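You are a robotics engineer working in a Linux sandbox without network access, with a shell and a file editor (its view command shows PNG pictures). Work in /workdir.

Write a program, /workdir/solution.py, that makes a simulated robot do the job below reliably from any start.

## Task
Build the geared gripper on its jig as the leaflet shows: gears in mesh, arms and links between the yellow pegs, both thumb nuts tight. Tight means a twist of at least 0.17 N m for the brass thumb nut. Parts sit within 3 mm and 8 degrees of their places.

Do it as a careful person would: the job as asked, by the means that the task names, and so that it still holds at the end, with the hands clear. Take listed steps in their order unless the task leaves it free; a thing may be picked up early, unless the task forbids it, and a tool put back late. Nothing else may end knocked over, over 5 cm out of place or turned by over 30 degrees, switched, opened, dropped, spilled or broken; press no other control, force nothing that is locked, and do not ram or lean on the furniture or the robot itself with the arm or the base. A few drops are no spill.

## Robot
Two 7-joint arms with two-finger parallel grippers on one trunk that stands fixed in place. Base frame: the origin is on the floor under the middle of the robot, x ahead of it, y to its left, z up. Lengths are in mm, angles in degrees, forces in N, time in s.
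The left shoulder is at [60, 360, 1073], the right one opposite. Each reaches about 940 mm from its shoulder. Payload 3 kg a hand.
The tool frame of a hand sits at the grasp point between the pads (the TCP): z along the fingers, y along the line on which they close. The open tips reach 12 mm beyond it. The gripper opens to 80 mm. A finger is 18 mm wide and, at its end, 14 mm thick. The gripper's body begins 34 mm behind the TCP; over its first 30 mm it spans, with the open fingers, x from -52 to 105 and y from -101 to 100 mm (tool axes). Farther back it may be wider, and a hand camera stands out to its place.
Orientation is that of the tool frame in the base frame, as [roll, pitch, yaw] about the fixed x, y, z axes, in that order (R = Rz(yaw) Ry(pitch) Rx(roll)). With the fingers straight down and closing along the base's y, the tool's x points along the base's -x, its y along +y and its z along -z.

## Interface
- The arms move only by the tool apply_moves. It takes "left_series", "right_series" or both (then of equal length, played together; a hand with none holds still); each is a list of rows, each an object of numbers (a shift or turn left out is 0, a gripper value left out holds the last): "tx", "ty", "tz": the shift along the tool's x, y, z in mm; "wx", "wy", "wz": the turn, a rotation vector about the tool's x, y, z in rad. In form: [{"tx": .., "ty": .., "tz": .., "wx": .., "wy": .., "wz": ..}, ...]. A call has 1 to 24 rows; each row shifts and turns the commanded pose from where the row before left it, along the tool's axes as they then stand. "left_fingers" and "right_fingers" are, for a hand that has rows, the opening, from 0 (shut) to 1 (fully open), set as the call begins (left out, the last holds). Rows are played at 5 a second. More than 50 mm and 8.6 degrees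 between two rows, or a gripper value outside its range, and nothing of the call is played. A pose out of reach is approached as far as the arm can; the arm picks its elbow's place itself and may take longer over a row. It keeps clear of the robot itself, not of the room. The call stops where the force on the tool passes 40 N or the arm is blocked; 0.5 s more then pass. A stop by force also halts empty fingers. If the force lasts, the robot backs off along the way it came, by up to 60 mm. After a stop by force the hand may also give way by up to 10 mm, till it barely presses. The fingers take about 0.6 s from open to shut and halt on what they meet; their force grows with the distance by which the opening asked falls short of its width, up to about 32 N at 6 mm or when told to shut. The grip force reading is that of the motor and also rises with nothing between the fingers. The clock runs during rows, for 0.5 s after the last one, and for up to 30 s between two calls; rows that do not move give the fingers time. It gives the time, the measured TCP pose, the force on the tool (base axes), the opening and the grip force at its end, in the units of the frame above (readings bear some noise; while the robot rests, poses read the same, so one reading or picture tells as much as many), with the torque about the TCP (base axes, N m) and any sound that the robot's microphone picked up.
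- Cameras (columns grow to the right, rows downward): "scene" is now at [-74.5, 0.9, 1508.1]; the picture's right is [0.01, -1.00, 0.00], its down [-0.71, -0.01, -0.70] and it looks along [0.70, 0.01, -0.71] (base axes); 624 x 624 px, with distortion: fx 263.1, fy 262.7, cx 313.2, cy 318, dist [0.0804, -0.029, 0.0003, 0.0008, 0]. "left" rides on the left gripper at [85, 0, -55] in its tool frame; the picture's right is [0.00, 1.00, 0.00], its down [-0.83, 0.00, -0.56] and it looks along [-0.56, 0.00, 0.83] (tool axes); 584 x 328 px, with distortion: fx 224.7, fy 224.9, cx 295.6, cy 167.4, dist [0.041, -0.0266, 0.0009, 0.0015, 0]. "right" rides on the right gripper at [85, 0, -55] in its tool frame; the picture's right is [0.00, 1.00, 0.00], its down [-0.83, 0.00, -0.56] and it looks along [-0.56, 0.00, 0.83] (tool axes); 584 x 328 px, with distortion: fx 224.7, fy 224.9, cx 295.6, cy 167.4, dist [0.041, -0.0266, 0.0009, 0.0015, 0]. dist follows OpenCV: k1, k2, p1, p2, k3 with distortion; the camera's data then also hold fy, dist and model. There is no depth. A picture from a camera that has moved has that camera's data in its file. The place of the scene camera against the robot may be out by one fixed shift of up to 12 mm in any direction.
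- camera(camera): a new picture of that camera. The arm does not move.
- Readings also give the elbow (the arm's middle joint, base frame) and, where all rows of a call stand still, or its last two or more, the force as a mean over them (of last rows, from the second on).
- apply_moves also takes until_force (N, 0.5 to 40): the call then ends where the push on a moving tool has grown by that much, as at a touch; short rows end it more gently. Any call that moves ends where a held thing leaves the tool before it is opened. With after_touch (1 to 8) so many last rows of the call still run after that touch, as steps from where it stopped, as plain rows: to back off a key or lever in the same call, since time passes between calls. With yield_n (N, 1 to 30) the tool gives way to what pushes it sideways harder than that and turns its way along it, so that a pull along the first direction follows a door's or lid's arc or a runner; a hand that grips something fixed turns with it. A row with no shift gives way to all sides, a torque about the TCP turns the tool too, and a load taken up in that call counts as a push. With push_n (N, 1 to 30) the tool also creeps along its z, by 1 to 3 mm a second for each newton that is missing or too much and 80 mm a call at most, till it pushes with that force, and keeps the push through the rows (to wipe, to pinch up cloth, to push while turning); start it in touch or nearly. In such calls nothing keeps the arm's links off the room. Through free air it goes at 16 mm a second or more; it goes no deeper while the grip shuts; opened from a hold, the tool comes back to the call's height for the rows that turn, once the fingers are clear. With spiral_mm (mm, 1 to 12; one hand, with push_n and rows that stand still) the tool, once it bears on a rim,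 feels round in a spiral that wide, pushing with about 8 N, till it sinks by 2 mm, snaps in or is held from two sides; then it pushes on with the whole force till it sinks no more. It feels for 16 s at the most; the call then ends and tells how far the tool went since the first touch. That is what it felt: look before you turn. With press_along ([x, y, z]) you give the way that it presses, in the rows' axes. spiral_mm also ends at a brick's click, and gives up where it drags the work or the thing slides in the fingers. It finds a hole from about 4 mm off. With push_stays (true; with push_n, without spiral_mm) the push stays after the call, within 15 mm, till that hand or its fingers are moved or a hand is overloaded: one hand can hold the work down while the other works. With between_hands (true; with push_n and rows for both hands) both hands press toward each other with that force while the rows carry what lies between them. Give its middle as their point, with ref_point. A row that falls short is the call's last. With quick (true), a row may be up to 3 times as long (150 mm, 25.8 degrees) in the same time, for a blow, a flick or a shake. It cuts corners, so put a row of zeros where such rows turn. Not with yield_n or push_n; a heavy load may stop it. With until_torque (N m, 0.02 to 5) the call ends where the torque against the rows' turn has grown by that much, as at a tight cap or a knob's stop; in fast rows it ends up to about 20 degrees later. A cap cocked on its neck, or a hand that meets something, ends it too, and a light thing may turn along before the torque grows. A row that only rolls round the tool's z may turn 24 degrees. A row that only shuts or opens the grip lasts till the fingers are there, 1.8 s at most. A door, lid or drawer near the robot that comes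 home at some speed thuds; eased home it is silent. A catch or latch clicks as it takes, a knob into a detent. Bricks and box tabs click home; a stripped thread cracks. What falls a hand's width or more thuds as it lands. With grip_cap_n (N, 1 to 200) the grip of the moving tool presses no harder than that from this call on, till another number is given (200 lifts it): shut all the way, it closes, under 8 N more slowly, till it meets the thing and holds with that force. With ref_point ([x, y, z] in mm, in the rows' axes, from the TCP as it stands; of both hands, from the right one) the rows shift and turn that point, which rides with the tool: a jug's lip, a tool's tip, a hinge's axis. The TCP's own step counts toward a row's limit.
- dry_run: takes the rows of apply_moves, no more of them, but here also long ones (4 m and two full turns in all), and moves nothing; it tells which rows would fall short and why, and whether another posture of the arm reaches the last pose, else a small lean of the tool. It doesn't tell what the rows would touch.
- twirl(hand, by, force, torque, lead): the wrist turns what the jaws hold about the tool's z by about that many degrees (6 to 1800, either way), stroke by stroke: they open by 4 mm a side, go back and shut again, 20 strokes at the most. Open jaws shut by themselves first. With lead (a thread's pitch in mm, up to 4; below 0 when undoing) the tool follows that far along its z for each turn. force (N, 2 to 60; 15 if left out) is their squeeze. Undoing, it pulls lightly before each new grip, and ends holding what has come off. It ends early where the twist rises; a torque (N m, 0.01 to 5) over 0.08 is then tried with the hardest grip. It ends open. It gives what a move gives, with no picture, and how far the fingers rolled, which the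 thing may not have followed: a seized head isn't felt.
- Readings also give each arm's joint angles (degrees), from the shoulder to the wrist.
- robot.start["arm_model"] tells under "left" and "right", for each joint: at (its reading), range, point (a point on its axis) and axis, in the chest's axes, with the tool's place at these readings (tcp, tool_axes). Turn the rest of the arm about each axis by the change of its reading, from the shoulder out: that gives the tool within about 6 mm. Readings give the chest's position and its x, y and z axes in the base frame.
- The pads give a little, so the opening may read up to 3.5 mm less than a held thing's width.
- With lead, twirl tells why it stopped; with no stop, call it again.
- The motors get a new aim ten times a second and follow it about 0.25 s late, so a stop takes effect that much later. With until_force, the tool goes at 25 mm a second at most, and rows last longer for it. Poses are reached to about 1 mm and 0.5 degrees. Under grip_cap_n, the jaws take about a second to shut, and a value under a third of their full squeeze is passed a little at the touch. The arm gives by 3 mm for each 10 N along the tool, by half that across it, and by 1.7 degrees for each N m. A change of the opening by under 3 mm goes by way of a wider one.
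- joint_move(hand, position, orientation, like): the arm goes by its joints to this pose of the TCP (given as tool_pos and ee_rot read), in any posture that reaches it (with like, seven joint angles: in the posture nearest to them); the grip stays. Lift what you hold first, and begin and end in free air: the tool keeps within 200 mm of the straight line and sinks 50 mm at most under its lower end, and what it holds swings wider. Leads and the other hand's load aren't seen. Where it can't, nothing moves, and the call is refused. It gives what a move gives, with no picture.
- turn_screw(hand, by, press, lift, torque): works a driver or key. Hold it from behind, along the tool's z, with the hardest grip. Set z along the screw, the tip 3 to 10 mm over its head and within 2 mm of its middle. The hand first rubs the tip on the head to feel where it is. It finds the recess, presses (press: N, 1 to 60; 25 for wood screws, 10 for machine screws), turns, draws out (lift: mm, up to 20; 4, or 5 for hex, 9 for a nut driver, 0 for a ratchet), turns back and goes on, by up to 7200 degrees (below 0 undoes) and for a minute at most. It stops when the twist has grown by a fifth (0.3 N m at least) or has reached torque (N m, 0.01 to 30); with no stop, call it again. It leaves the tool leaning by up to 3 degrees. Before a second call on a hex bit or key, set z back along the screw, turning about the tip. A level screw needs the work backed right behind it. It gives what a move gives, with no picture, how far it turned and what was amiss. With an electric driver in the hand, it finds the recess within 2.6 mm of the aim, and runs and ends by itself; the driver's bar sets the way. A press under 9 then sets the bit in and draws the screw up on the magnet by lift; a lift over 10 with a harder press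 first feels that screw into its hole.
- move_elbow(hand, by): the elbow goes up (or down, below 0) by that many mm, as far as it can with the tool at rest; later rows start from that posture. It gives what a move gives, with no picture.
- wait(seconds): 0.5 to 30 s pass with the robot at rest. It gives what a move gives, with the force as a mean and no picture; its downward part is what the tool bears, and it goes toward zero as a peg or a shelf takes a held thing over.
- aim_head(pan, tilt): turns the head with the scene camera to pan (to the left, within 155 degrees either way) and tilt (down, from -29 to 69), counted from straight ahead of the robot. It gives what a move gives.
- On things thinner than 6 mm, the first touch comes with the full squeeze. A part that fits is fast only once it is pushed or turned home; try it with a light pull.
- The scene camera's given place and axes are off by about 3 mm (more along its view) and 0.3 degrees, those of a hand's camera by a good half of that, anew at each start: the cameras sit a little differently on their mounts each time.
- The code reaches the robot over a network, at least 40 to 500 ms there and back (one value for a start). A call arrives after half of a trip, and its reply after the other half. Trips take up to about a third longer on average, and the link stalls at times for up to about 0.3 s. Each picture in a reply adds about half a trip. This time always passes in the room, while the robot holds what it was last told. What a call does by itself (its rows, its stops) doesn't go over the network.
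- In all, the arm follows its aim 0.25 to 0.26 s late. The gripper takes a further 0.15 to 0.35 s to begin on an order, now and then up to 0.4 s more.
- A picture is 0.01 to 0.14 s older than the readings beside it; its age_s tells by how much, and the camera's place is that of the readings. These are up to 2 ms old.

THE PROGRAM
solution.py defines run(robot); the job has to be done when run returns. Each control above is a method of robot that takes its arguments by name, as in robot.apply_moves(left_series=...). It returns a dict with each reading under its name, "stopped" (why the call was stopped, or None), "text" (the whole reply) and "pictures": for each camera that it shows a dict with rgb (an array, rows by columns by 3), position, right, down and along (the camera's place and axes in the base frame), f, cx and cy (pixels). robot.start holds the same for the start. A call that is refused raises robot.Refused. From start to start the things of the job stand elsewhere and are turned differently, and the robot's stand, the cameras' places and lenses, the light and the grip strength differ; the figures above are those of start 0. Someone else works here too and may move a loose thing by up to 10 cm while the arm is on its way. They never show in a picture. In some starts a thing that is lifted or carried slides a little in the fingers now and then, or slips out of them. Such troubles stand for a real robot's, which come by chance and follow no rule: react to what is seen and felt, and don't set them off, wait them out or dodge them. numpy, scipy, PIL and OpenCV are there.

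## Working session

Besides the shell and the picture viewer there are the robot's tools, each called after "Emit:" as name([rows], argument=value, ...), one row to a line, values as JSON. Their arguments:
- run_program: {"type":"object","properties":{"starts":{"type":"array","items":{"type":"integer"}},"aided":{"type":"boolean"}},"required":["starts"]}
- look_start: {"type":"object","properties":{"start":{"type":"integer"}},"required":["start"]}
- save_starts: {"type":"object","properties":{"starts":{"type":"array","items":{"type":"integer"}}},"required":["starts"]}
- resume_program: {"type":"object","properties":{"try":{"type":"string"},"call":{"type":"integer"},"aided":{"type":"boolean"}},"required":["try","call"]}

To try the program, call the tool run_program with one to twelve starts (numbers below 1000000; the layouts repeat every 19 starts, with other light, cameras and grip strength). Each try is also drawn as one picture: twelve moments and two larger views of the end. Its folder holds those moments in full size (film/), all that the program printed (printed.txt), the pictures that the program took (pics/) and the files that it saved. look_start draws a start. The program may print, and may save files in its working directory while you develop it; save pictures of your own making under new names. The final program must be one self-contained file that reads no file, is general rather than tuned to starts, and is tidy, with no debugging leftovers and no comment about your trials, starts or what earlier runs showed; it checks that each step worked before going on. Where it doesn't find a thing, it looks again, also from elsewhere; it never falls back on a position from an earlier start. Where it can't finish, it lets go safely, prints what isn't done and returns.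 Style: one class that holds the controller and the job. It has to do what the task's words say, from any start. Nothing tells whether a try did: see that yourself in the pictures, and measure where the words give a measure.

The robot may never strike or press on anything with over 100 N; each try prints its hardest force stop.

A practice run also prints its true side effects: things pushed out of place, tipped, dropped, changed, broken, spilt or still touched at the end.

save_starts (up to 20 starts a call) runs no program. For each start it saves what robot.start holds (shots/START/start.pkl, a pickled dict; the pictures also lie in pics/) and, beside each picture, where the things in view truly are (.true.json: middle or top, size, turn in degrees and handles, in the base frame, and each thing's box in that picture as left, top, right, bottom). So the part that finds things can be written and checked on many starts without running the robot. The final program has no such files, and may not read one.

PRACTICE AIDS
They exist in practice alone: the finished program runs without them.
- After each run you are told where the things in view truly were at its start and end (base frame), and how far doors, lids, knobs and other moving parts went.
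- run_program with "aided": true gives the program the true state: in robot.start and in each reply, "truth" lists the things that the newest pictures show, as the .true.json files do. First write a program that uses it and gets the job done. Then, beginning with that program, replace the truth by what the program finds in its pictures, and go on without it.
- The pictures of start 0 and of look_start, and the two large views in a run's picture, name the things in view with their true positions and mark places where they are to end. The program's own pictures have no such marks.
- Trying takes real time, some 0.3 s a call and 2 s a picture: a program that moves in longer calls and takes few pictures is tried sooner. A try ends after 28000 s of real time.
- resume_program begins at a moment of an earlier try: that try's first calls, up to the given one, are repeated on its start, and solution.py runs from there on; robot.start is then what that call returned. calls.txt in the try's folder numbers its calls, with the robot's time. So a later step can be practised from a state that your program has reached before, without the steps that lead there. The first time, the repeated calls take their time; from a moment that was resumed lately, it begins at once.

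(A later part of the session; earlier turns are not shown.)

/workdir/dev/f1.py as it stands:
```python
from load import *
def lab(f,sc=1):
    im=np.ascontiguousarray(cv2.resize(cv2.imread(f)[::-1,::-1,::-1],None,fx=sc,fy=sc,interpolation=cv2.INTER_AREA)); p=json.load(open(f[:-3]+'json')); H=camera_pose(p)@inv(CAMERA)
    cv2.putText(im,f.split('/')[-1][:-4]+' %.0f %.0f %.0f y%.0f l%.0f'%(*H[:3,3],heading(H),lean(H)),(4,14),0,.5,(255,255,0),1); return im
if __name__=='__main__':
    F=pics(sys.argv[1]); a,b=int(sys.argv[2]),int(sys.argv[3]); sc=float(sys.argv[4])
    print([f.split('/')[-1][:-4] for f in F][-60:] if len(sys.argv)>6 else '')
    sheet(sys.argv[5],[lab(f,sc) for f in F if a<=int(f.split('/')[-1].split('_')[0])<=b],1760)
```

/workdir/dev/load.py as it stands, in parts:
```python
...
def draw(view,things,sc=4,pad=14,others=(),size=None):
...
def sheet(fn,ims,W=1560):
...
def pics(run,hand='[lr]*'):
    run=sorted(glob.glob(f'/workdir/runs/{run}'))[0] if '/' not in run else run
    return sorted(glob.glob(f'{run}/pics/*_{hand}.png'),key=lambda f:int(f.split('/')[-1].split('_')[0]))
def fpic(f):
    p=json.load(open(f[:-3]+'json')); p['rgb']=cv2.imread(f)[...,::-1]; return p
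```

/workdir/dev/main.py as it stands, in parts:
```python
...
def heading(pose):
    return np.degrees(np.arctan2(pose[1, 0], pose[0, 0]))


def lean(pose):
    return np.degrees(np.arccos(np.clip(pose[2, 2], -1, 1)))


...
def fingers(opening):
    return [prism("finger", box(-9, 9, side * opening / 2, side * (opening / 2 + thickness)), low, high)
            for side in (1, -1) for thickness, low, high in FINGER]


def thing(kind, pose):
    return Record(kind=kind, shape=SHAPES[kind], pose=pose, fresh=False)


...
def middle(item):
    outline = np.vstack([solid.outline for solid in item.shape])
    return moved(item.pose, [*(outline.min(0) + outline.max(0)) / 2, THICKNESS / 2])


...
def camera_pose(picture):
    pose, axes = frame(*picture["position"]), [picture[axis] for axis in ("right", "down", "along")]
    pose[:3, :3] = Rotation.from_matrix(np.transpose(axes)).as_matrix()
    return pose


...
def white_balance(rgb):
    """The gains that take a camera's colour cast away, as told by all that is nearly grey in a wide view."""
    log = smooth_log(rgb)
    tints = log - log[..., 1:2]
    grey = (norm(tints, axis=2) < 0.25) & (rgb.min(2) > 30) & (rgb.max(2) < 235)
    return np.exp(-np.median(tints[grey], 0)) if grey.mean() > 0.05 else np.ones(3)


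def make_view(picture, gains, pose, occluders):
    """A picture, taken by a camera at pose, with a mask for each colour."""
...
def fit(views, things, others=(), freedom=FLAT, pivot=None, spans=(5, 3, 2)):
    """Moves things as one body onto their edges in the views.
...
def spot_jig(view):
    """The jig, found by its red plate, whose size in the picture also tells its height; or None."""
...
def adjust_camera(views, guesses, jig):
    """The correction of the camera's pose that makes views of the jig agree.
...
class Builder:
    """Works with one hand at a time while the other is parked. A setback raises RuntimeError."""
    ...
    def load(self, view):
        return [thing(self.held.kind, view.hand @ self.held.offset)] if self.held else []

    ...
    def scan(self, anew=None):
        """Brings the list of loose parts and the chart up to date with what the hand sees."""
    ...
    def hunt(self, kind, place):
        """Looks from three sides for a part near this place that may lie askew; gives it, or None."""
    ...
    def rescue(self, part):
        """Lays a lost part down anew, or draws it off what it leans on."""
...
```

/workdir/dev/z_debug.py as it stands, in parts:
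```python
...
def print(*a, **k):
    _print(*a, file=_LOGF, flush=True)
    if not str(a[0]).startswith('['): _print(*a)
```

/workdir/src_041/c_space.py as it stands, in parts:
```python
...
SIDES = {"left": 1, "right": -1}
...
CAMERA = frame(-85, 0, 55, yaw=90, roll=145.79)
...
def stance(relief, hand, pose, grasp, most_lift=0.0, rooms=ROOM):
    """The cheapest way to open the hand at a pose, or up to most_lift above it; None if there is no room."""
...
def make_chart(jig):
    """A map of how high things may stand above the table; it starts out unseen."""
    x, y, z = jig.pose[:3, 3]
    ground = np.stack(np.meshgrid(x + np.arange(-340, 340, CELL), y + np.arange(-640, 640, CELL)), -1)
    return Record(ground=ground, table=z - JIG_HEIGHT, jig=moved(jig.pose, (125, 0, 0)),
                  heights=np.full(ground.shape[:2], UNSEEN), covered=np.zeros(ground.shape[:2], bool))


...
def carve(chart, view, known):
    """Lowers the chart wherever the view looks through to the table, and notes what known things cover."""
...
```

View /tmp/a.png

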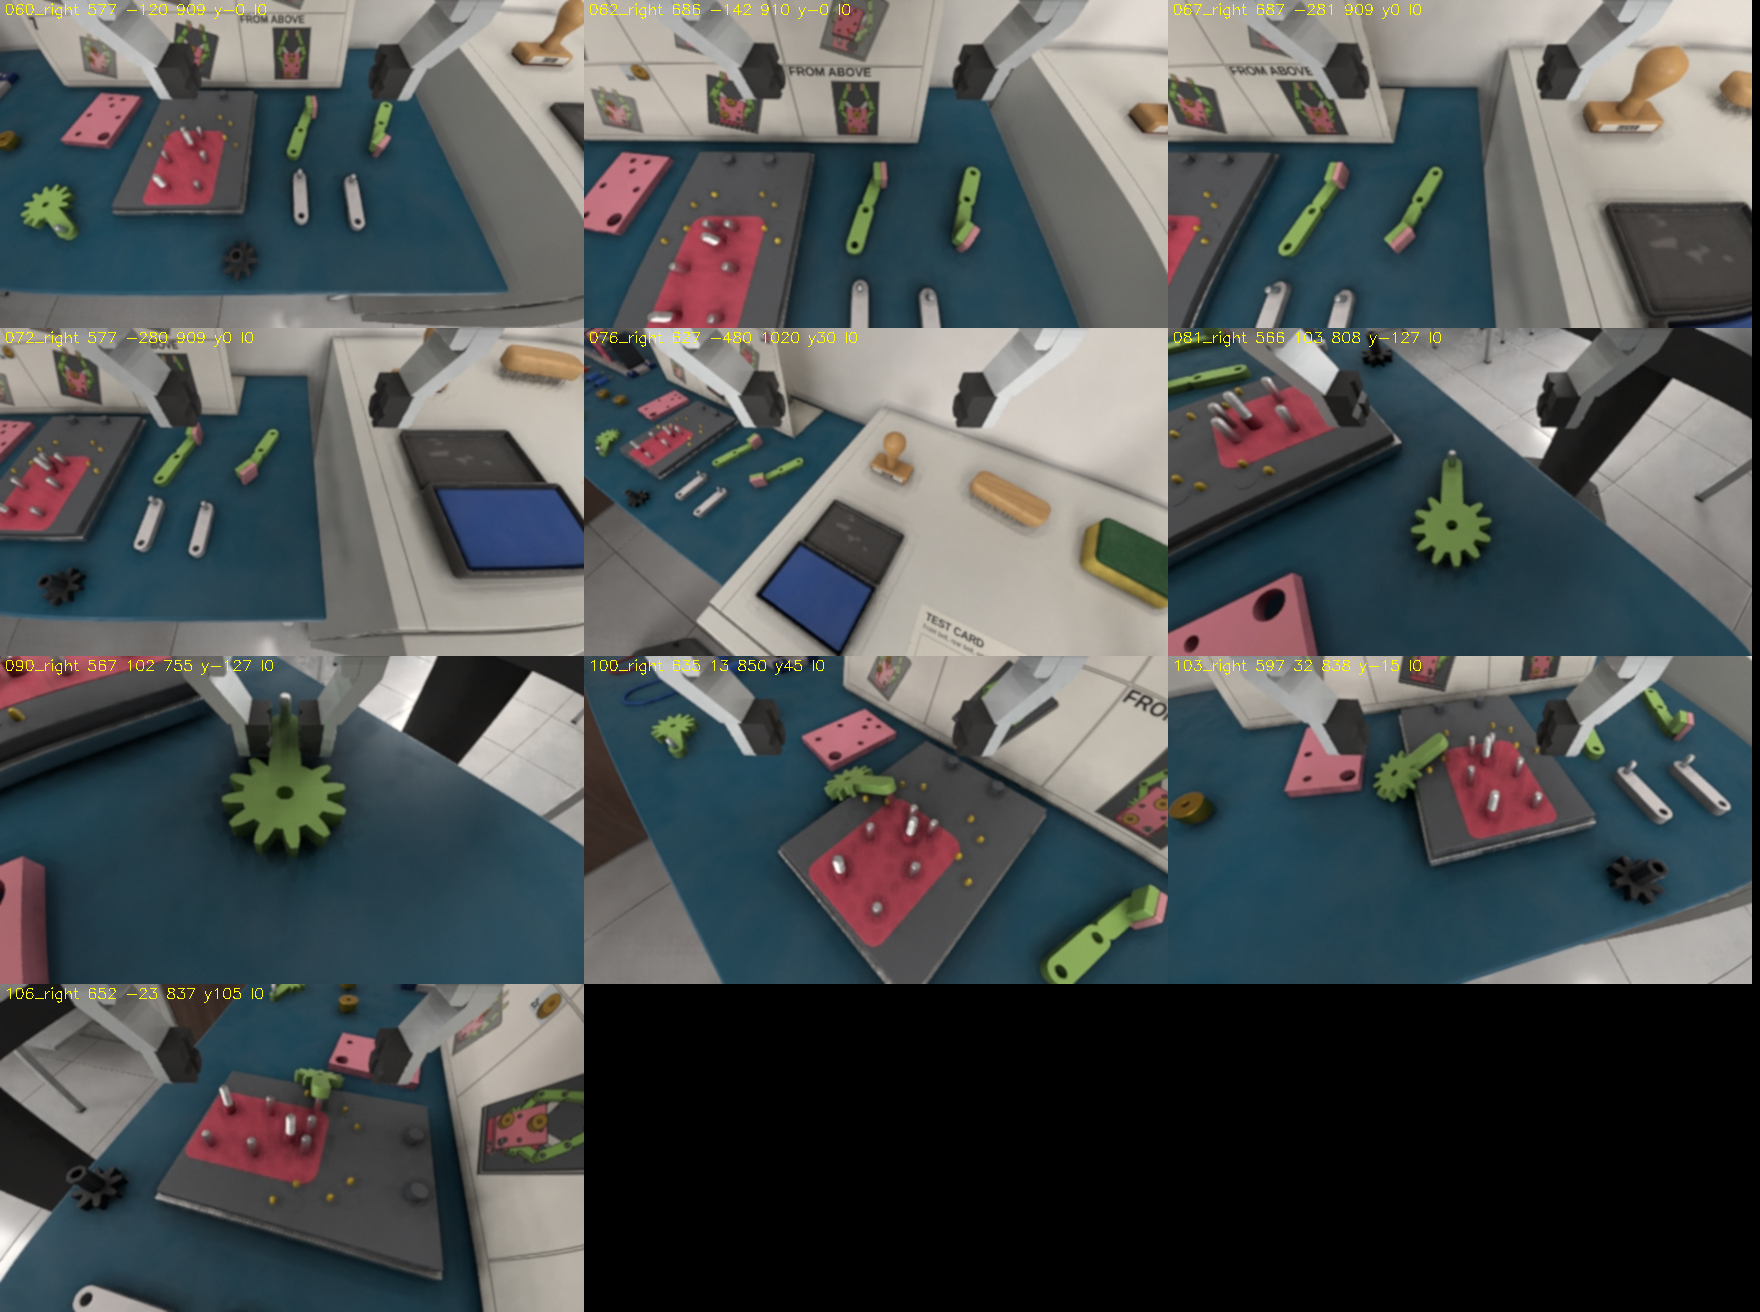

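View /workdir/runs/041_start81/film.png

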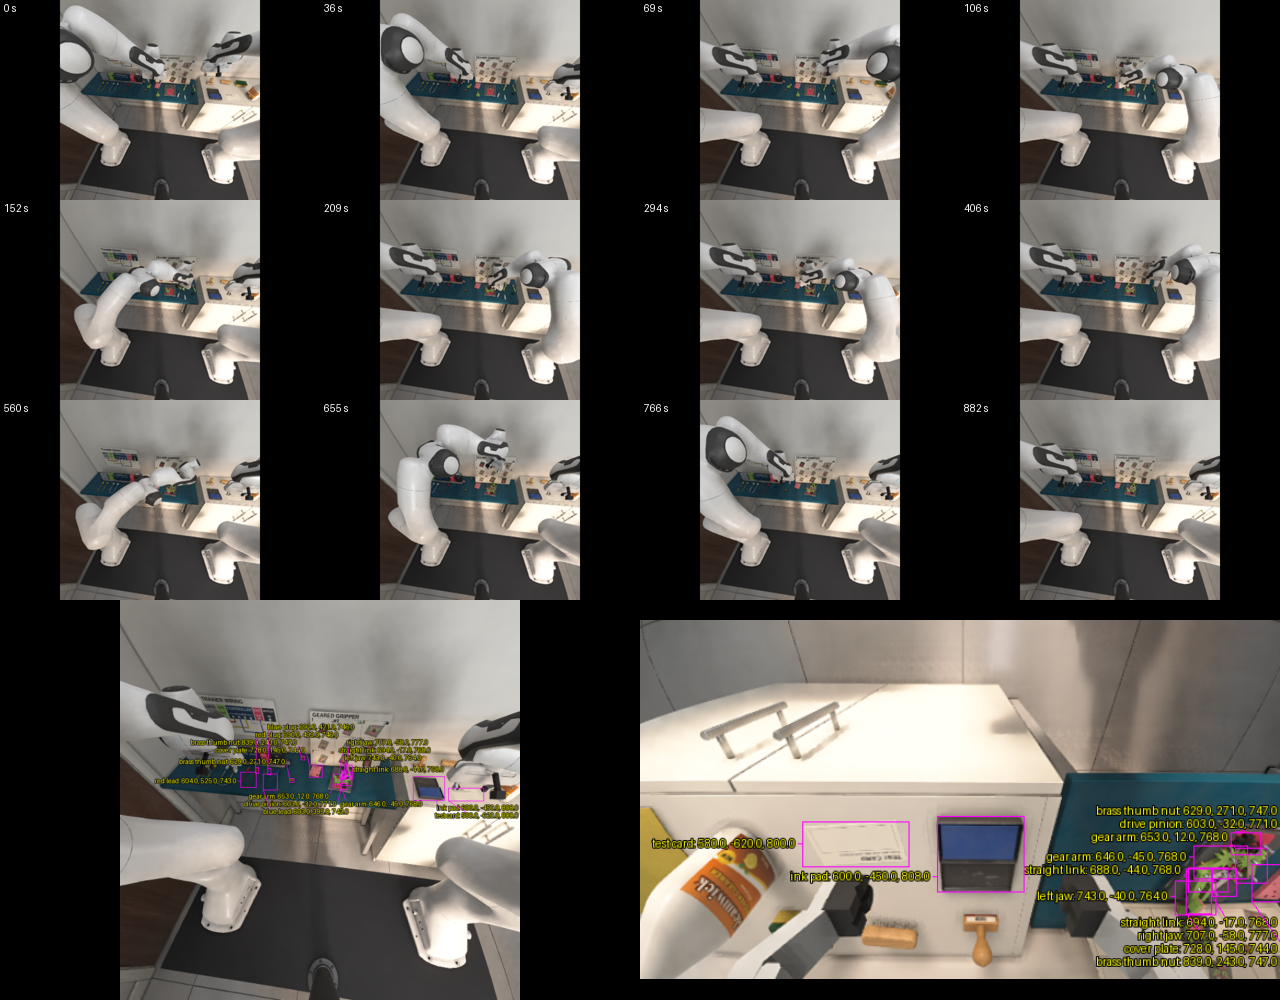

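```bash
cd /workdir/dev; cat > f2.py <<'EOF'
from load import *
def vec(p): return np.r_[p[:3, 3], Rotation.from_matrix(p[:3, :3]).as_euler('xyz', degrees=True)[::-1]].round(1).tolist()
def num(f): return int(f.split('/')[-1].split('_')[0])
def rebuild(run,upto):
    b=Builder.__new__(Builder); b.correction={h:np.eye(4) for h in SIDES}; b.gains={h:white_balance(fpic(pics(run,h)[0])['rgb']) for h in SIDES}
    b.held=None; b.loose=[];b.lost=[];b.misses=[];b.mounted={};b.done=set();b.setbacks=1
    def view(f,w=80):
        h=f[:-4].split('_')[-1]; p=fpic(f); c=camera_pose(p); H=c@inv(CAMERA)
        v=make_view(p,b.gains[h],c@b.correction[h],[Record(shape=fingers(w),pose=H)]); v.hand=H; b.aim=H; b.hand=h; return v
    b.view=view; b.pose=lambda:b.aim
    L=pics(run,'left'); jig=spot_jig(view(L[2])).pose; jig[2,3]=757.8; b.chart=make_chart(thing('jig',jig))
    for h in SIDES:
        F=pics(run,h); k=4 if h=='left' else 1
        V=[view(f) for f in F[k:k+5]]; fits=[fit([v],[thing('jig',jig)],(),(30,30,10,30,0,0),spans=(9,5,3,2)) for v in V]
        b.correction[h],J,q=adjust_camera(V,[f[0] for f in fits],jig); b.jig=thing('jig',J)
        for v in V: carve(b.chart,v,[b.jig])
        for f in F[k+5:k+10]: b.look=lambda:view(f); b.scan()
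    b.F={num(f):f for f in pics(run)}
    b.use=lambda h:setattr(b,'hand',h); b.travel=lambda *a,**k:None
    return b
if __name__=='__main__':
    b=rebuild('041_start72',76)
    b.loose=[p for p in b.loose if norm(middle(p)[:2]-(578,117))>20]; print([(p.kind,middle(p).round()) for p in b.loose])
    ims=[]
    for trio in ((100,103,106),(121,124,127),(141,145,147),(161,164,166),(174,177,179),(193,196,198)):
        V=[b.view(b.F[n]) for n in trio]; it=iter(V); b.look=lambda:next(it)
        part=b.hunt('gear arm',np.array([655,40,760.]))
        print(trio,part and (vec(part.pose),middle(part),lean(part.pose)))
        if not part: continue
        ims+=[draw(v,[part],3,30) for v in V]
        def grip(t): print('  GRIP',t.hand,'c%.0f'%t.cost,'w',t.grasp.width,'g',vec(t.grasp.pose),'at',vec(t.stance.pose),'o',t.stance.opening,'lift',t.stance.lift); b.misses.append(t.stance.pose)
        b.grip=grip; b.put_down=lambda **k:None; b.lost=[part]; b.rescue(part); b.setbacks+=1
    sheet('/tmp/a.png',ims,1800)
EOF
(timeout 400 python f2.py > /tmp/f2.txt 2>&1 &) ; python - <<'EOF'
from f1 import *
F=pics('041_start81'); o=[]
for f in F:
    n=int(f.split('/')[-1].split('_')[0])
    if 230<n<470:
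        H=camera_pose(json.load(open(f[:-3]+'json')))@inv(CAMERA); o.append('%d%s(%.0f %.0f %.0f y%.0f l%.0f)'%(n,f[-5],*H[:3,3],heading(H),lean(H)))
print(' '.join(o))
EOF
sed -n 200,330p ../src/c_space.py
```

```text
234t(701 25 809 y37 l0) 256t(701 27 809 y38 l0) 258t(617 -111 810 y164 l0) 261t(622 -114 811 y-16 l0) 269t(619 -113 754 y-16 l0) 272t(699 -45 808 y-38 l1) 289t(698 -46 808 y-38 l0) 292t(700 -174 808 y-15 l0) 300t(700 -173 755 y-16 l0) 303t(683 33 809 y-18 l0) 315t(683 32 816 y-18 l0) 318t(622 -16 847 y31 l0) 324t(731 -275 817 y-99 l1) 332t(732 -273 762 y-98 l0) 337t(591 100 818 y60 l0) 346t(649 92 811 y167 l0) 353t(652 94 754 y170 l0) 358t(682 -53 808 y17 l0) 363t(628 98 809 y-13 l0) 365t(630 -129 809 y17 l0) 372t(630 -130 844 y17 l0) 376t(636 -130 810 y18 l0) 383t(637 -130 753 y18 l0) 386t(683 -63 808 y12 l0) 401t(684 -63 814 y12 l3) 407t(701 7 850 y18 l0) 410t(679 42 838 y-42 l0) 412t(703 -34 838 y78 l0) 447t(709 -29 870 y-42 l0) 450t(710 12 878 y-102 l0) 453t(694 -50 836 y18 l0) 458t(586 89 910 y-0 l0) 460t(692 112 907 y-0 l0) 462t(691 251 909 y-0 l0) 464t(585 249 907 y-0 l0) 467t(632 449 1019 y-30 l0)
    slant, on_block = -JAW_SLANT * side, ((0, 13.0, 0), (90, 21.8, 0), (90 - 22 * side, 25.0, 8))
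    return [(*polar(along, slant), [slant], 15.2, 2.5, 4, 0) for along in (3, 18, 32)] \
        + [(50, -17.3 * side, [-21.2 * side], 12.6, 2.5, 4, 3)] \
        + [(72, -27.7 * side, [yaw], width, 10, 16, cost) for yaw, width, cost in on_block]


# Where a part can be pinched just to fetch it: place, headings, width, lowest and highest fingertips, cost.
BY_PIN = ARM, 0, range(0, 180, 15), 5.2, 10, 14, 6
PINCHES = {
    "gear arm": [(33, 0, [0], 13.2, 2.5, 4, 0), (42, 0, [0], 13.2, 2.5, 4, 0),
                 (0, 0, [-37.5, -7.5, 22.5], 45.0, 2.5, 4, 0), BY_PIN],
    "link": [(along, 0, [0], 13.4, 2.5, 4, 0) for along in (3, 22, 41)] + [BY_PIN],
    "pinion": [(0, 0, [7.5, 22.5, 37.5], 11.5, 11, 20, 0)],
    "left jaw": jaw_pinches(1),
    "right jaw": jaw_pinches(-1),
    "cover": [(x, 0, [0], 59.2, 2.5, 4, 0) for x in (-36, -18, 0, 18, 34)],
    "nut": [(0, 0, [0], 25.0, 2.5, 11, 0)],
}


@lru_cache(maxsize=None)
def pinches(kind):
    """All the grasps that serve to fetch a part from a tight spot, cheapest first."""
    found = []
    for x, y, yaws, width, low, high, cost in PINCHES[kind]:
        shifts = np.array([0, -0.5, 0.5, -1, 1]) * ((OPEN - width) / 2 - 4)
        for yaw, pitch, roll, shift in product(yaws, range(-45, 46, 15), range(-15, 16, 5), shifts):
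            slope = abs(np.sin(np.radians(roll)))
            lever = abs(polar(1, yaw) @ (middle(thing(kind, frame()))[:2] - (x, y)))
            price = cost + abs(pitch) / 4 + abs(roll) / 2 + abs(shift) * (0.25 + lever / 100)
            tips = low + (width / 2 + 6) * slope
            spare = high - tips - (width / 2 + abs(shift)) * slope
            for flip in (0, 180)[:1 if kind in SYMMETRY else 2] if spare >= 0 and roll * shift <= 0 else ():
                found.append(grasp_at(hand_at(x, y, tips, yaw + flip, pitch), width, price, shift, roll, spare))
    return sorted(found, key=lambda grasp: grasp.cost)


# At what height a round part is gripped across however it lies, and from how far off its axis.
ACROSS = {"pinion": (21, 105), "nut": (9.75, 180)}


@lru_cache(maxsize=None)
def rescues(kind):
    """The grasps on a part that leans, lies on something or is on its side; the fingers may reach below it."""
    found = []
    for x, y, yaws, width, low, high, cost in PINCHES[kind]:
        if kind in ACROSS:
            height, most = ACROSS[kind]
            return [grasp_at(frame(x, y, height, yaw, pitch) @ frame(z=PAD - 3), width, spare=8)
                    for yaw, pitch in product(yaws, range(-most, most + 1, 15))]
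        for yaw, flip, pitch in product(yaws, (0, 180), range(-90, 91, 15)):
            price = cost + abs(pitch) / 6
            if abs(pitch) > 45:
                pose = frame(x, y, high + 6, yaw + flip, pitch) @ frame(z=PAD - 3)
                found.append(grasp_at(pose, width, price, spare=5))
                continue
            for roll in range(-30, 31, 10) if width < 30 else (-8, 0, 8):
                tips = low - 1 - width / 2 * abs(np.sin(np.radians(roll))) if low < THICKNESS else low + 3
                found.append(grasp_at(hand_at(x, y, tips, yaw + flip, pitch), width, price + abs(roll) / 3,
                                      0, roll, min(high - low + 1, high - tips + 1)))
                for side, across, spare in (90, THICKNESS, 5), (-90, THICKNESS, 5), (180, width, 2):
                    pose = frame(x, y, THICKNESS / 2, yaw + flip, 0, side) @ frame(pitch=pitch) @ frame(z=PAD)
                    if high < THICKNESS and width < 20:
                        found.append(grasp_at(pose, across, price + 22 + abs(roll) / 3, 0, roll, spare))
    return sorted(found, key=lambda grasp: grasp.cost)


# Where a fingertip can press on a part to draw it along: place, height, how far beside the place it
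# may rest, and by how much it may come down short of that and feel its way there.
PRESSES = {"gear arm": (5, 0, 8, (0, 12), [0]), "link": (20, 0, 8, (0, 6), [0]), "pinion": (0, 0, 8, [15], [0]),
           "left jaw": (34, -11, 8, (0, 6), [0]), "right jaw": (34, 11, 8, (0, 6), [0]),
           "cover": (0, 0, 8, (0, 20), [0]), "nut": (0, 0, 15, [0], (0, 3, 6, 9))}


@lru_cache(maxsize=None)
def presses(kind):
    """Poses of the wide open hand that have one fingertip on the part, cheapest first."""
    x, y, top, asides, shorts = PRESSES[kind]
    found = []
    for yaw, pitch, roll, aside, short, side in product(range(0, SYMMETRY.get(kind, 360), 7), range(-30, 31, 15),
                                                        (0, 5)[:1 + (top > 10)], asides, shorts, (1, -1)):
        tip = hand_at(x, y, top - 1, yaw, pitch) @ frame(-5 * np.sign(pitch), side * aside, -TIP)
        pose = tip @ frame(roll=-side * roll) @ frame(0, side * (OPEN + FINGER[0][0]) / 2, TIP)
        found.append(grasp_at(pose, OPEN, (abs(pitch) + roll + aside) / 4 + short))
        found[-1].skew = inv(pose) @ frame(*polar(side * short, yaw + 90)) @ pose
    return sorted(found, key=lambda grasp: grasp.cost)


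def laying(kind, grasp):
    """The grasp, on a level part in its place, that lays a part held like this on the table as level as can be."""
    options = []
    for pitch, roll in product(range(-55, 56, 5), range(-20, 21, 5)):
        tilt = frame(pitch=pitch, roll=roll)
        part = thing(kind, tilt @ inv(grasp.pose))
        drop = max(0, bottom(part) + 0.3 - moved(tilt, hand_points(0, grasp.width + 12, 1.2))[:, 2].min())
        level = frame(*middle(part)[:2], bottom(part) - drop, heading(part.pose))
        level = level @ frame(*-middle(thing(kind, frame()))[:2])
        options.append(grasp_at(inv(level) @ tilt, grasp.width, lean(part.pose) + 1.5 * drop))
    return min(options, key=lambda option: option.cost)


def alike(kind, pose):
    """The poses in which a part is the same as in this one."""
    return [pose @ frame(yaw=turn) for turn in range(0, 360, SYMMETRY.get(kind, 360))]


def best_stance(relief, hand, kind, pose, grasp, most_lift=0.0, like=None):
    """The cheapest stance for a grasp on a part at this pose, heading away from the shoulder or like another pose."""
    def price(option):
        if like is None:
            aside = abs(wrap(heading(option.pose) - bearing(hand, option.pose)))
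            return option.cost + aside / 100 + abs(option.pose[2, 1]) * 10
        return option.cost + abs(wrap(heading(option.pose) - heading(like))) / 10

    options = [stance(relief, hand, twin @ grasp.pose @ grasp.skew, grasp, most_lift + grasp.spare)
               for twin in alike(kind, pose)]
    return min(filter(None, options), default=None, key=price)


def holds(relief, kind, pose, grasps, most_lift=0.0):
    """The cheapest ways to have a hand on a part at this pose, cheapest first."""
    found = []
    for grasp, hand in product(grasps, SIDES):
        if len(found) >= 8 and grasp.cost > min(hold.cost for hold in found) + 12:
            continue
        option = best_stance(relief, hand, kind, pose, grasp, most_lift)
        if option:
            found.append(Record(hand=hand, grasp=grasp, stance=option, cost=option.cost + grasp.cost))
    return sorted(found, key=lambda hold: hold.cost)
```

```bash
cd /workdir/dev; python f1.py 041_start81 292 412 0.75 /tmp/b.png; cat /tmp/f2.txt; sed -n '/^def find_stray/,/^def [a-z_]*(.*$/p' ../src/b_vision.py; grep -n "^def " ../src/b_vision.py
```

```text
[('gear arm', array([573., 265., 744.])), ('left jaw', array([ 692., -139.,  744.])), ('link', array([ 595., -134.,  744.])), ('link', array([ 589., -190.,  744.])), ('pinion', array([533., -77., 744.])), ('cover', array([712., 126., 744.])), ('nut', array([661., 297., 744.])), ('nut', array([668., 228., 744.])), ('right jaw', array([ 695., -243.,  744.]))]
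Traceback (most recent call last):
  File "/workdir/dev/f2.py", line 27, in <module>
    part=b.hunt('gear arm',np.array([655,40,760.]))
  File "/workdir/dev/main.py", line 1264, in hunt
    for pose in [pose for pose in stations if self.is_clear(relief, [pose, pose], 5)][:1]:
                                              ~~~~~~~~~~~~~^^^^^^^^^^^^^^^^^^^^^^^^^
  File "/workdir/dev/main.py", line 1084, in is_clear
    points = hand_points(0, round(float(self.read("gripper_width"))), margin)
                                        ~~~~~~~~~^^^^^^^^^^^^^^^^^
  File "/workdir/dev/main.py", line 1027, in read
    return np.array(self.state[f"{hand or self.hand}_{name}"], float)
                    ^^^^^^^^^^
AttributeError: 'Builder' object has no attribute 'state'. Did you mean: 'seat'?
def find_stray(views, kind, others, space, inside, ground):
    """A part that may lie askew, at the inside points of a grid and seen against the ground points; or None."""
    masks, home = [stray_masks(view, kind, others, ground) for view in views], frame(*-middle(thing(kind, frame())))
    votes = [sample(0.6 * allowed + 0.4 * fresh, project(view, space)) for view, (allowed, fresh) in zip(views, masks)]
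    labels = ndimage.label(np.mean(votes, 0) * inside > 0.83)[0]
    sizes = np.bincount(labels.ravel())[1:]
    rolls, share = ((0, 180, 90), 0.6) if kind == "nut" else ((0, 90), 0.85)
    best, most = None, share * SURE[kind]
    for label, roll in product([label + 1 for label in np.argsort(-sizes)[:3] if sizes[label] > 10], rolls):
        guesses = []
        for guess in evolve(views, masks, kind, space[labels == label], roll):
            if not any(near(guess, other, 1.5, 4) for other in guesses):
                guesses += [guess @ home @ other @ inv(home) for other in [frame(), *LOOKALIKES.get(kind, [])]]
        for guess in guesses[:16]:
            pose, quality = fit(views, [thing(kind, guess @ home)], others, (5, 5, 5, 10, 10, 10), guess, (5, 3, 2, 2))
            quality *= 0.9 if askew(thing(kind, pose)) else 1
            if quality > most and np.mean([fresh[outline_mask(view, [thing(kind, pose)])].sum()
                                           for view, (_, fresh) in zip(views, masks)]) > 0.2 * footprint(kind):
                best, most = thing(kind, pose), quality
        if most > 0.8:
            break
    return place_collar(views, best, ground[0, 2]) if best and kind == "nut" else best


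def place_collar(views, nut, table):
18:def camera_pose(picture):
24:def smooth_log(rgb):
28:def white_balance(rgb):
36:def make_view(picture, gains, pose, occluders):
53:def project(view, points):
65:def sample(image, pixels, outside=0.0, method=cv2.INTER_LINEAR):
71:def paint(things, to_pixels, size, value):
86:def outline_mask(view, things):
90:def askew(item):
95:def trace(view, things, others, span):
148:def edge_errors(view, edges, change=np.eye(4)):
153:def fit(views, things, others=(), freedom=FLAT, pivot=None, spans=(5, 3, 2)):
179:def search(view, things, height, centre, radius, period=360, count=3, cell=3.0):
214:def ground_point(view, pixel, height):
220:def grown(mask, pixels):
224:def patches(mask):
232:def in_sight(view, item, others=()):
243:def misfit(view, item, region):
255:def on_table(view, patch, explained):
261:def recognise(view, patch, centre, kinds, height, others):
280:def stains(view, kinds, height, others):
293:def detect(view, height, others):
303:def stray_masks(view, kind, others, ground):
315:def surface(kind):
325:def evolve(views, masks, kind, lump, roll):
352:def find_stray(views, kind, others, space, inside, ground):
376:def place_collar(views, nut, table):
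385:def spot_jig(view):
402:def adjust_camera(views, guesses, jig):
```

View /tmp/b.png

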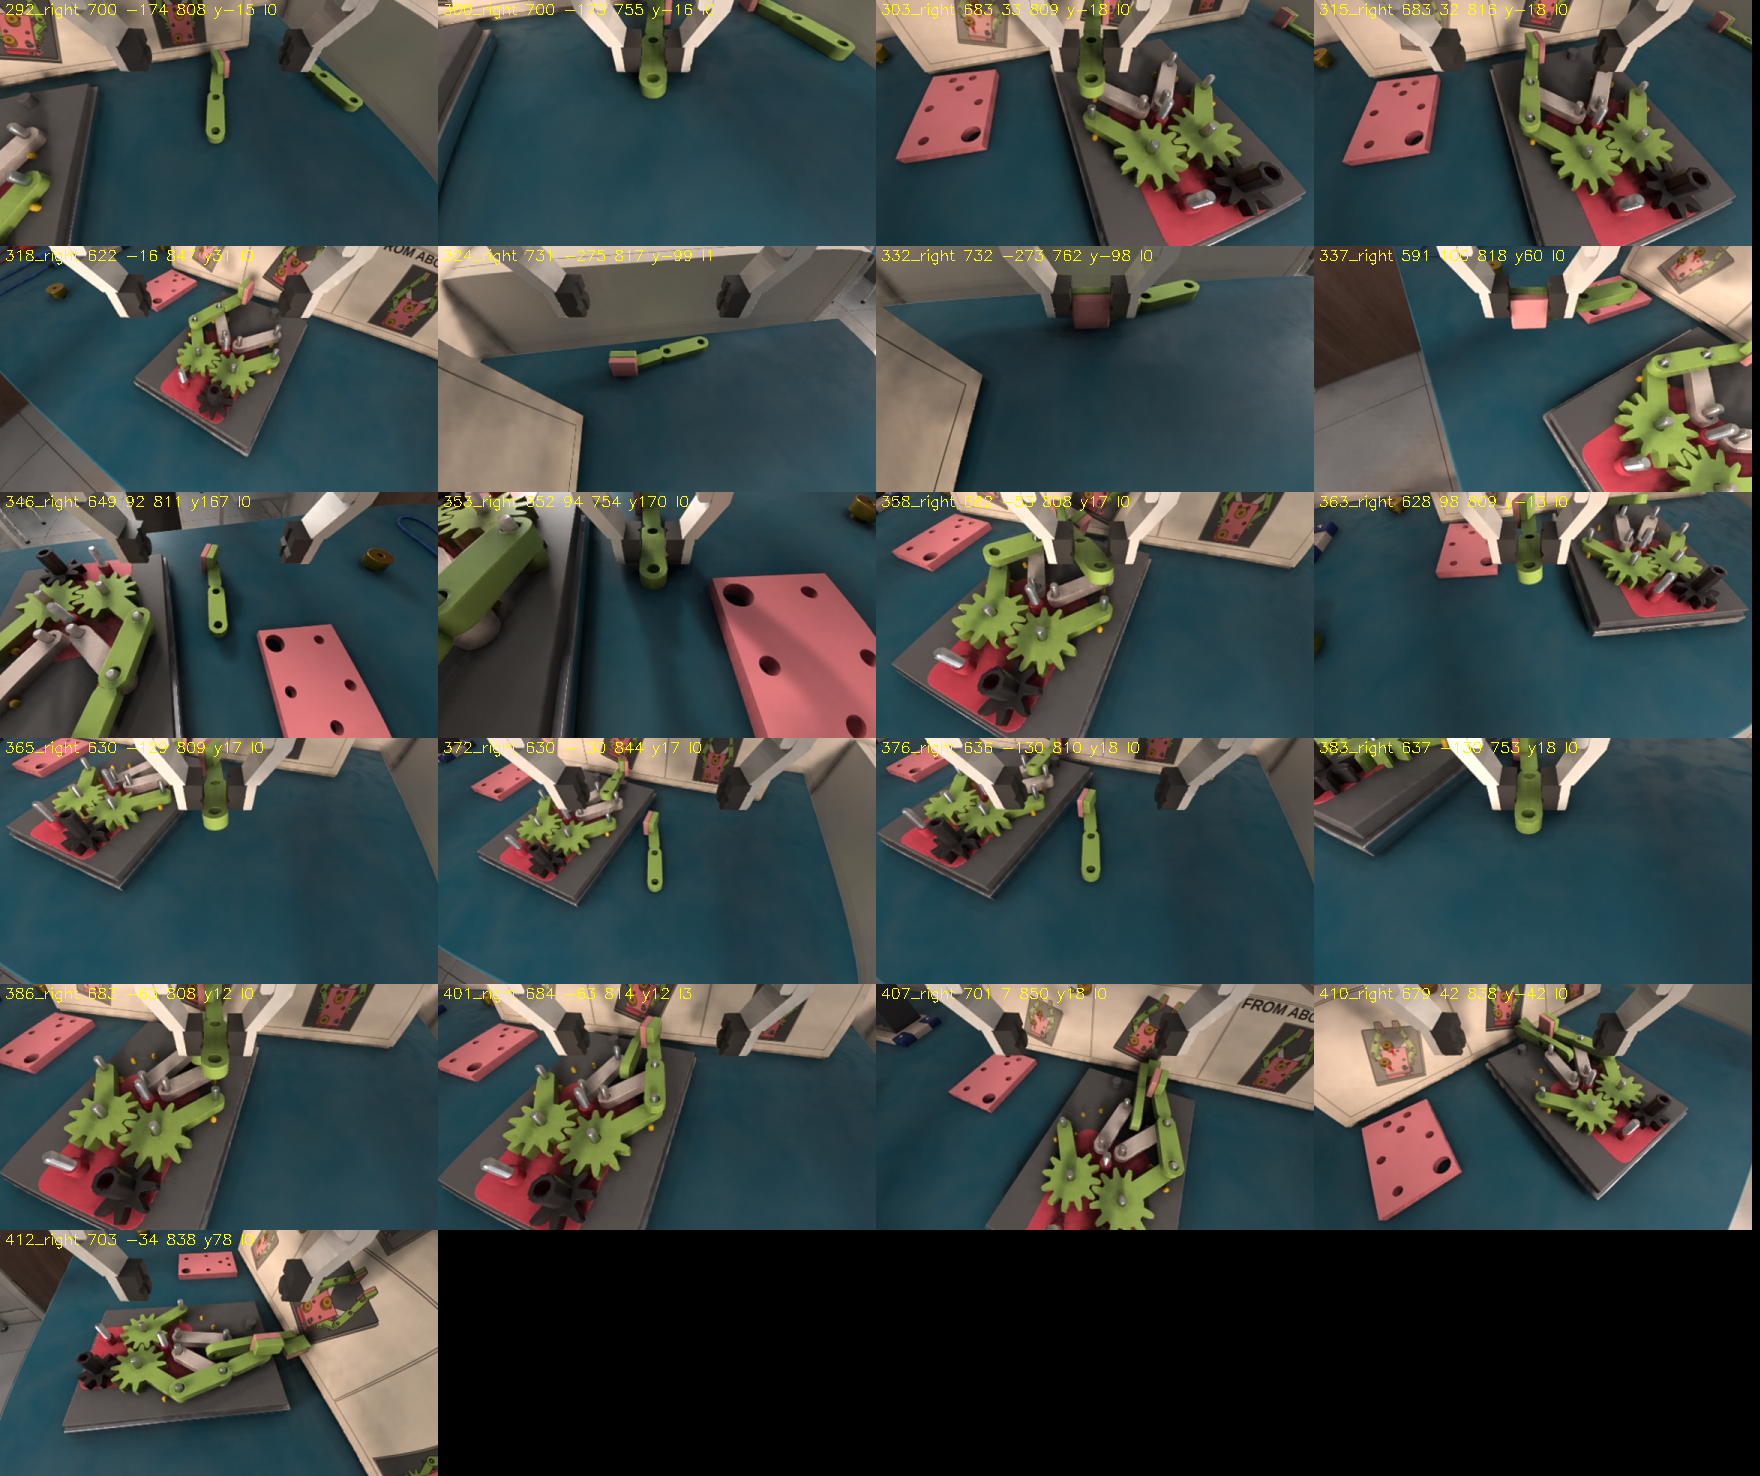

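```bash
cd /workdir/dev; sed -i 's/b.held=None; b.loose=\[\];/b.state={h+"_gripper_width":80 for h in SIDES}; b.held=None; b.loose=[];/' f2.py; sed -i 's/for trio in ((100,103,106),(121,124,127),(141,145,147),(161,164,166),(174,177,179),(193,196,198)):/for trio in ((100,103,106),(121,124,127),(141,145,147),(193,196,198)):/' f2.py; time timeout 400 python f2.py; sed -n 300,352p ../src/b_vision.py; sed -n 120,147p ../src/b_vision.py
```

```text
[('gear arm', array([573., 265., 744.])), ('left jaw', array([ 692., -139.,  744.])), ('link', array([ 595., -134.,  744.])), ('link', array([ 589., -190.,  744.])), ('pinion', array([533., -77., 744.])), ('cover', array([712., 126., 744.])), ('nut', array([661., 297., 744.])), ('nut', array([668., 228., 744.])), ('right jaw', array([ 695., -243.,  744.]))]
(100, 103, 106) ([660.2, 64.4, 750.3, -96.6, -27.4, 3.1], array([658.75,  53.72, 760.33]), np.float64(27.5699849396957))
  GRIP right c1 w 13.2 g [33.0, 0.0, 13.5, 180.0, 0.0, 0.0] at [656.8, 41.5, 777.4, 83.4, 27.4, -3.1] o 25.2 lift 0.0
(121, 124, 127) ([659.1, 67.3, 749.8, -57.5, -21.9, -13.0], array([666.13,  57.9 , 758.67]), np.float64(25.328692447588672))
  GRIP right c2 w 13.2 g [42.2, -0.1, 14.0, 0.0, 0.0, 0.0] at [680.0, 40.2, 778.3, -57.5, -21.9, -13.0] o 25.2 lift 0.5878129001708885
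(141, 145, 147) ([659.6, 67.4, 749.5, -90.3, -25.9, 0.1], array([659.5 ,  56.41, 759.27]), np.float64(25.90751373349584))
  GRIP right c0 w 13.2 g [42.0, 0.0, 13.5, 180.0, 0.0, 0.0] at [659.4, 35.5, 780.0, 89.7, 25.9, -0.1] o 25.2 lift 0.0
(193, 196, 198) ([658.6, 66.9, 749.7, -85.6, -25.9, -1.7], array([659.51,  55.98, 759.53]), np.float64(25.994865930741245))
  GRIP right c1 w 13.2 g [33.0, 0.0, 13.5, 180.0, 0.0, 0.0] at [660.8, 43.2, 776.3, 94.4, 25.9, 1.7] o 25.2 lift 0.0
    return found


def stray_masks(view, kind, others, ground):
    """Where a view leaves room for this part, and where it shows the part's colour on nothing that is known."""
    colours = {solid.colour for solid in SHAPES[kind]} & set(CONTRASTS)
    coloured = np.any([view.masks[{"black": "dark", "brass": "brassy"}.get(colour, colour)] for colour in colours], 0)
    colours |= {"pink": {"red"}, "white": {"steel"}, "brass": {"yellow", "green"}}.get(SHAPES[kind][0].colour, set())
    known = paint(others, partial(project, view), coloured.shape, lambda _, solid, __: solid.colour in colours)
    hidden, before_ground = outline_mask(view, view.occluders), np.zeros(coloured.shape, bool)
    pixels = project(view, ground).astype(int)[:, ::-1]
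    before_ground[tuple(pixels[np.all((pixels >= 0) & (pixels < coloured.shape), 1)].T)] = True
    return coloured | hidden, coloured & grown(before_ground, 5) & ~grown(known > 0, 2) & ~grown(hidden, 4)


def surface(kind):
    """Points on the coloured faces of a part, counted from its middle."""
    points = []
    for solid in [solid for solid in SHAPES[kind] if solid.colour != "steel"]:
        grid = product(*[np.arange(low, high, 3) for low, high in zip(solid.outline.min(0), solid.outline.max(0))])
        inside = [point for point in grid if cv2.pointPolygonTest(solid.outline.astype(np.float32), point, False) > 0]
        points += [at_height(np.vstack([inside, solid.points]), z) for z in (solid.low, solid.high)]
    return np.vstack(points) - middle(thing(kind, frame()))


def evolve(views, masks, kind, lump, roll):
    """Poses of a part's middle, rolled about so far either way, that fit the masks round a lump; best first."""
    random, gaps, wanted = np.random.default_rng(0), [], []
    points = random.permutation(surface(kind))[:200]
    for view, (allowed, fresh) in zip(views, masks):
        pixels = random.permutation(np.argwhere(fresh)[:, ::-1]).astype(np.float32)
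        wanted.append(pixels[KDTree(project(view, lump)).query(pixels)[0] < 8][:50])
        gaps.append(ndimage.distance_transform_edt(~allowed).clip(0, 8))

    def mismatch(values):
        turns = Rotation.from_euler("xyz", values[:, :2:-1], degrees=True).as_matrix()
        total = np.maximum(np.hypot(values[:, 4], np.abs(values[:, 5]) - roll) - 55, 0)
        for view, gap, pixels in zip(views, gaps, wanted):
            drawn = project(view, points @ turns.transpose(0, 2, 1) + values[:, None, :3]).astype(np.float32)
            squares = (np.sum(drawn ** 2, 2, keepdims=True) - 2 * drawn @ pixels.T).min(1) + np.sum(pixels ** 2, 1)
            total += sample(gap, drawn, 1).mean(1) + np.sqrt(squares.clip(0, 144)).sum(1) / max(len(pixels), 1)
        return total

    best = np.array([[*lump.mean(0), 10 * number, 0, roll * (-1) ** number] for number in range(36)])
    for spread in np.geomspace(1.5, 0.1, 20):
        steps = random.normal(size=(len(best), 16, 6)) * (5, 5, 4, 15, 15, 15) * (np.arange(16) > 0)[:, None]
        values = best[:, None] + spread * steps
        costs = mismatch(values.reshape(-1, 6)).reshape(len(best), -1)
        best = values[np.arange(len(best)), costs.argmin(1)]
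    return [frame(*values) for values in best[np.argsort(costs.min(1))]]


def find_stray(views, kind, others, space, inside, ground):
        out = along[:, ::-1] * (1, -1)
        outward = project(view, moved(item.pose, local + 0.2 * solid.normals)) - pixels
        out *= np.sign(np.sum(out * outward, 1, keepdims=True))
        number = colours.index(solid.colour) + 1
        inside = sample(labels, pixels - 1.5 * out, -1, cv2.INTER_NEAREST)
        beyond = sample(labels, pixels + 2.0 * out, -1, cv2.INTER_NEAREST)
        if whole:
            open_edge = (beyond % 10 < len(colours) + 1) & (beyond % 10 != number)
        else:
            open_edge = (solid.inner | side_shows | (beyond % 10 != number)) & (beyond % 10 != len(colours) + 1)
        shows = (inside == number + 10) & (beyond >= 0) & open_edge
        expected += shows.sum()
        lines = pixels[:, None] + steps[:, None] * out[:, None]
        contrast = CONTRASTS[tone](*cv2.split(view.rgb))
        profile = np.mean([sample(contrast, lines + k * along[:, None]) for k in (-0.7, 0, 0.7)], 0)
        fall = -2 * ndimage.gaussian_filter1d(profile, 1.4, axis=1, order=1)
        mask = view.masks[{"white": "neutral", "black": "blackish", "red": "reddish"}.get(tone, tone)]
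        coloured = sample(mask, lines - 2.0 * out[:, None]) > 0.3
        peak = (fall >= np.roll(fall, 1, 1)) & (fall >= np.roll(fall, -1, 1)) & (np.abs(steps) <= span)
        strength = fall * (peak & coloured) / (1 + (steps / span) ** 2)
        best, rows = np.clip(strength.argmax(1), 1, len(steps) - 2), np.arange(len(pixels))
        before, top, after = (fall[rows, best + k] for k in (-1, 0, 1))
        offset = steps[best] + 0.25 * (before - after) / np.minimum(before - 2 * top + after, -1e-6)
        good = shows & (strength[rows, best] > 2.0)
        found.append((points[good], (pixels + offset[:, None] * out)[good], out[good]))
    return (*map(np.vstack, zip(*found)), expected)


real	0m36.550s
user	0m34.686s
sys	0m2.301s
```

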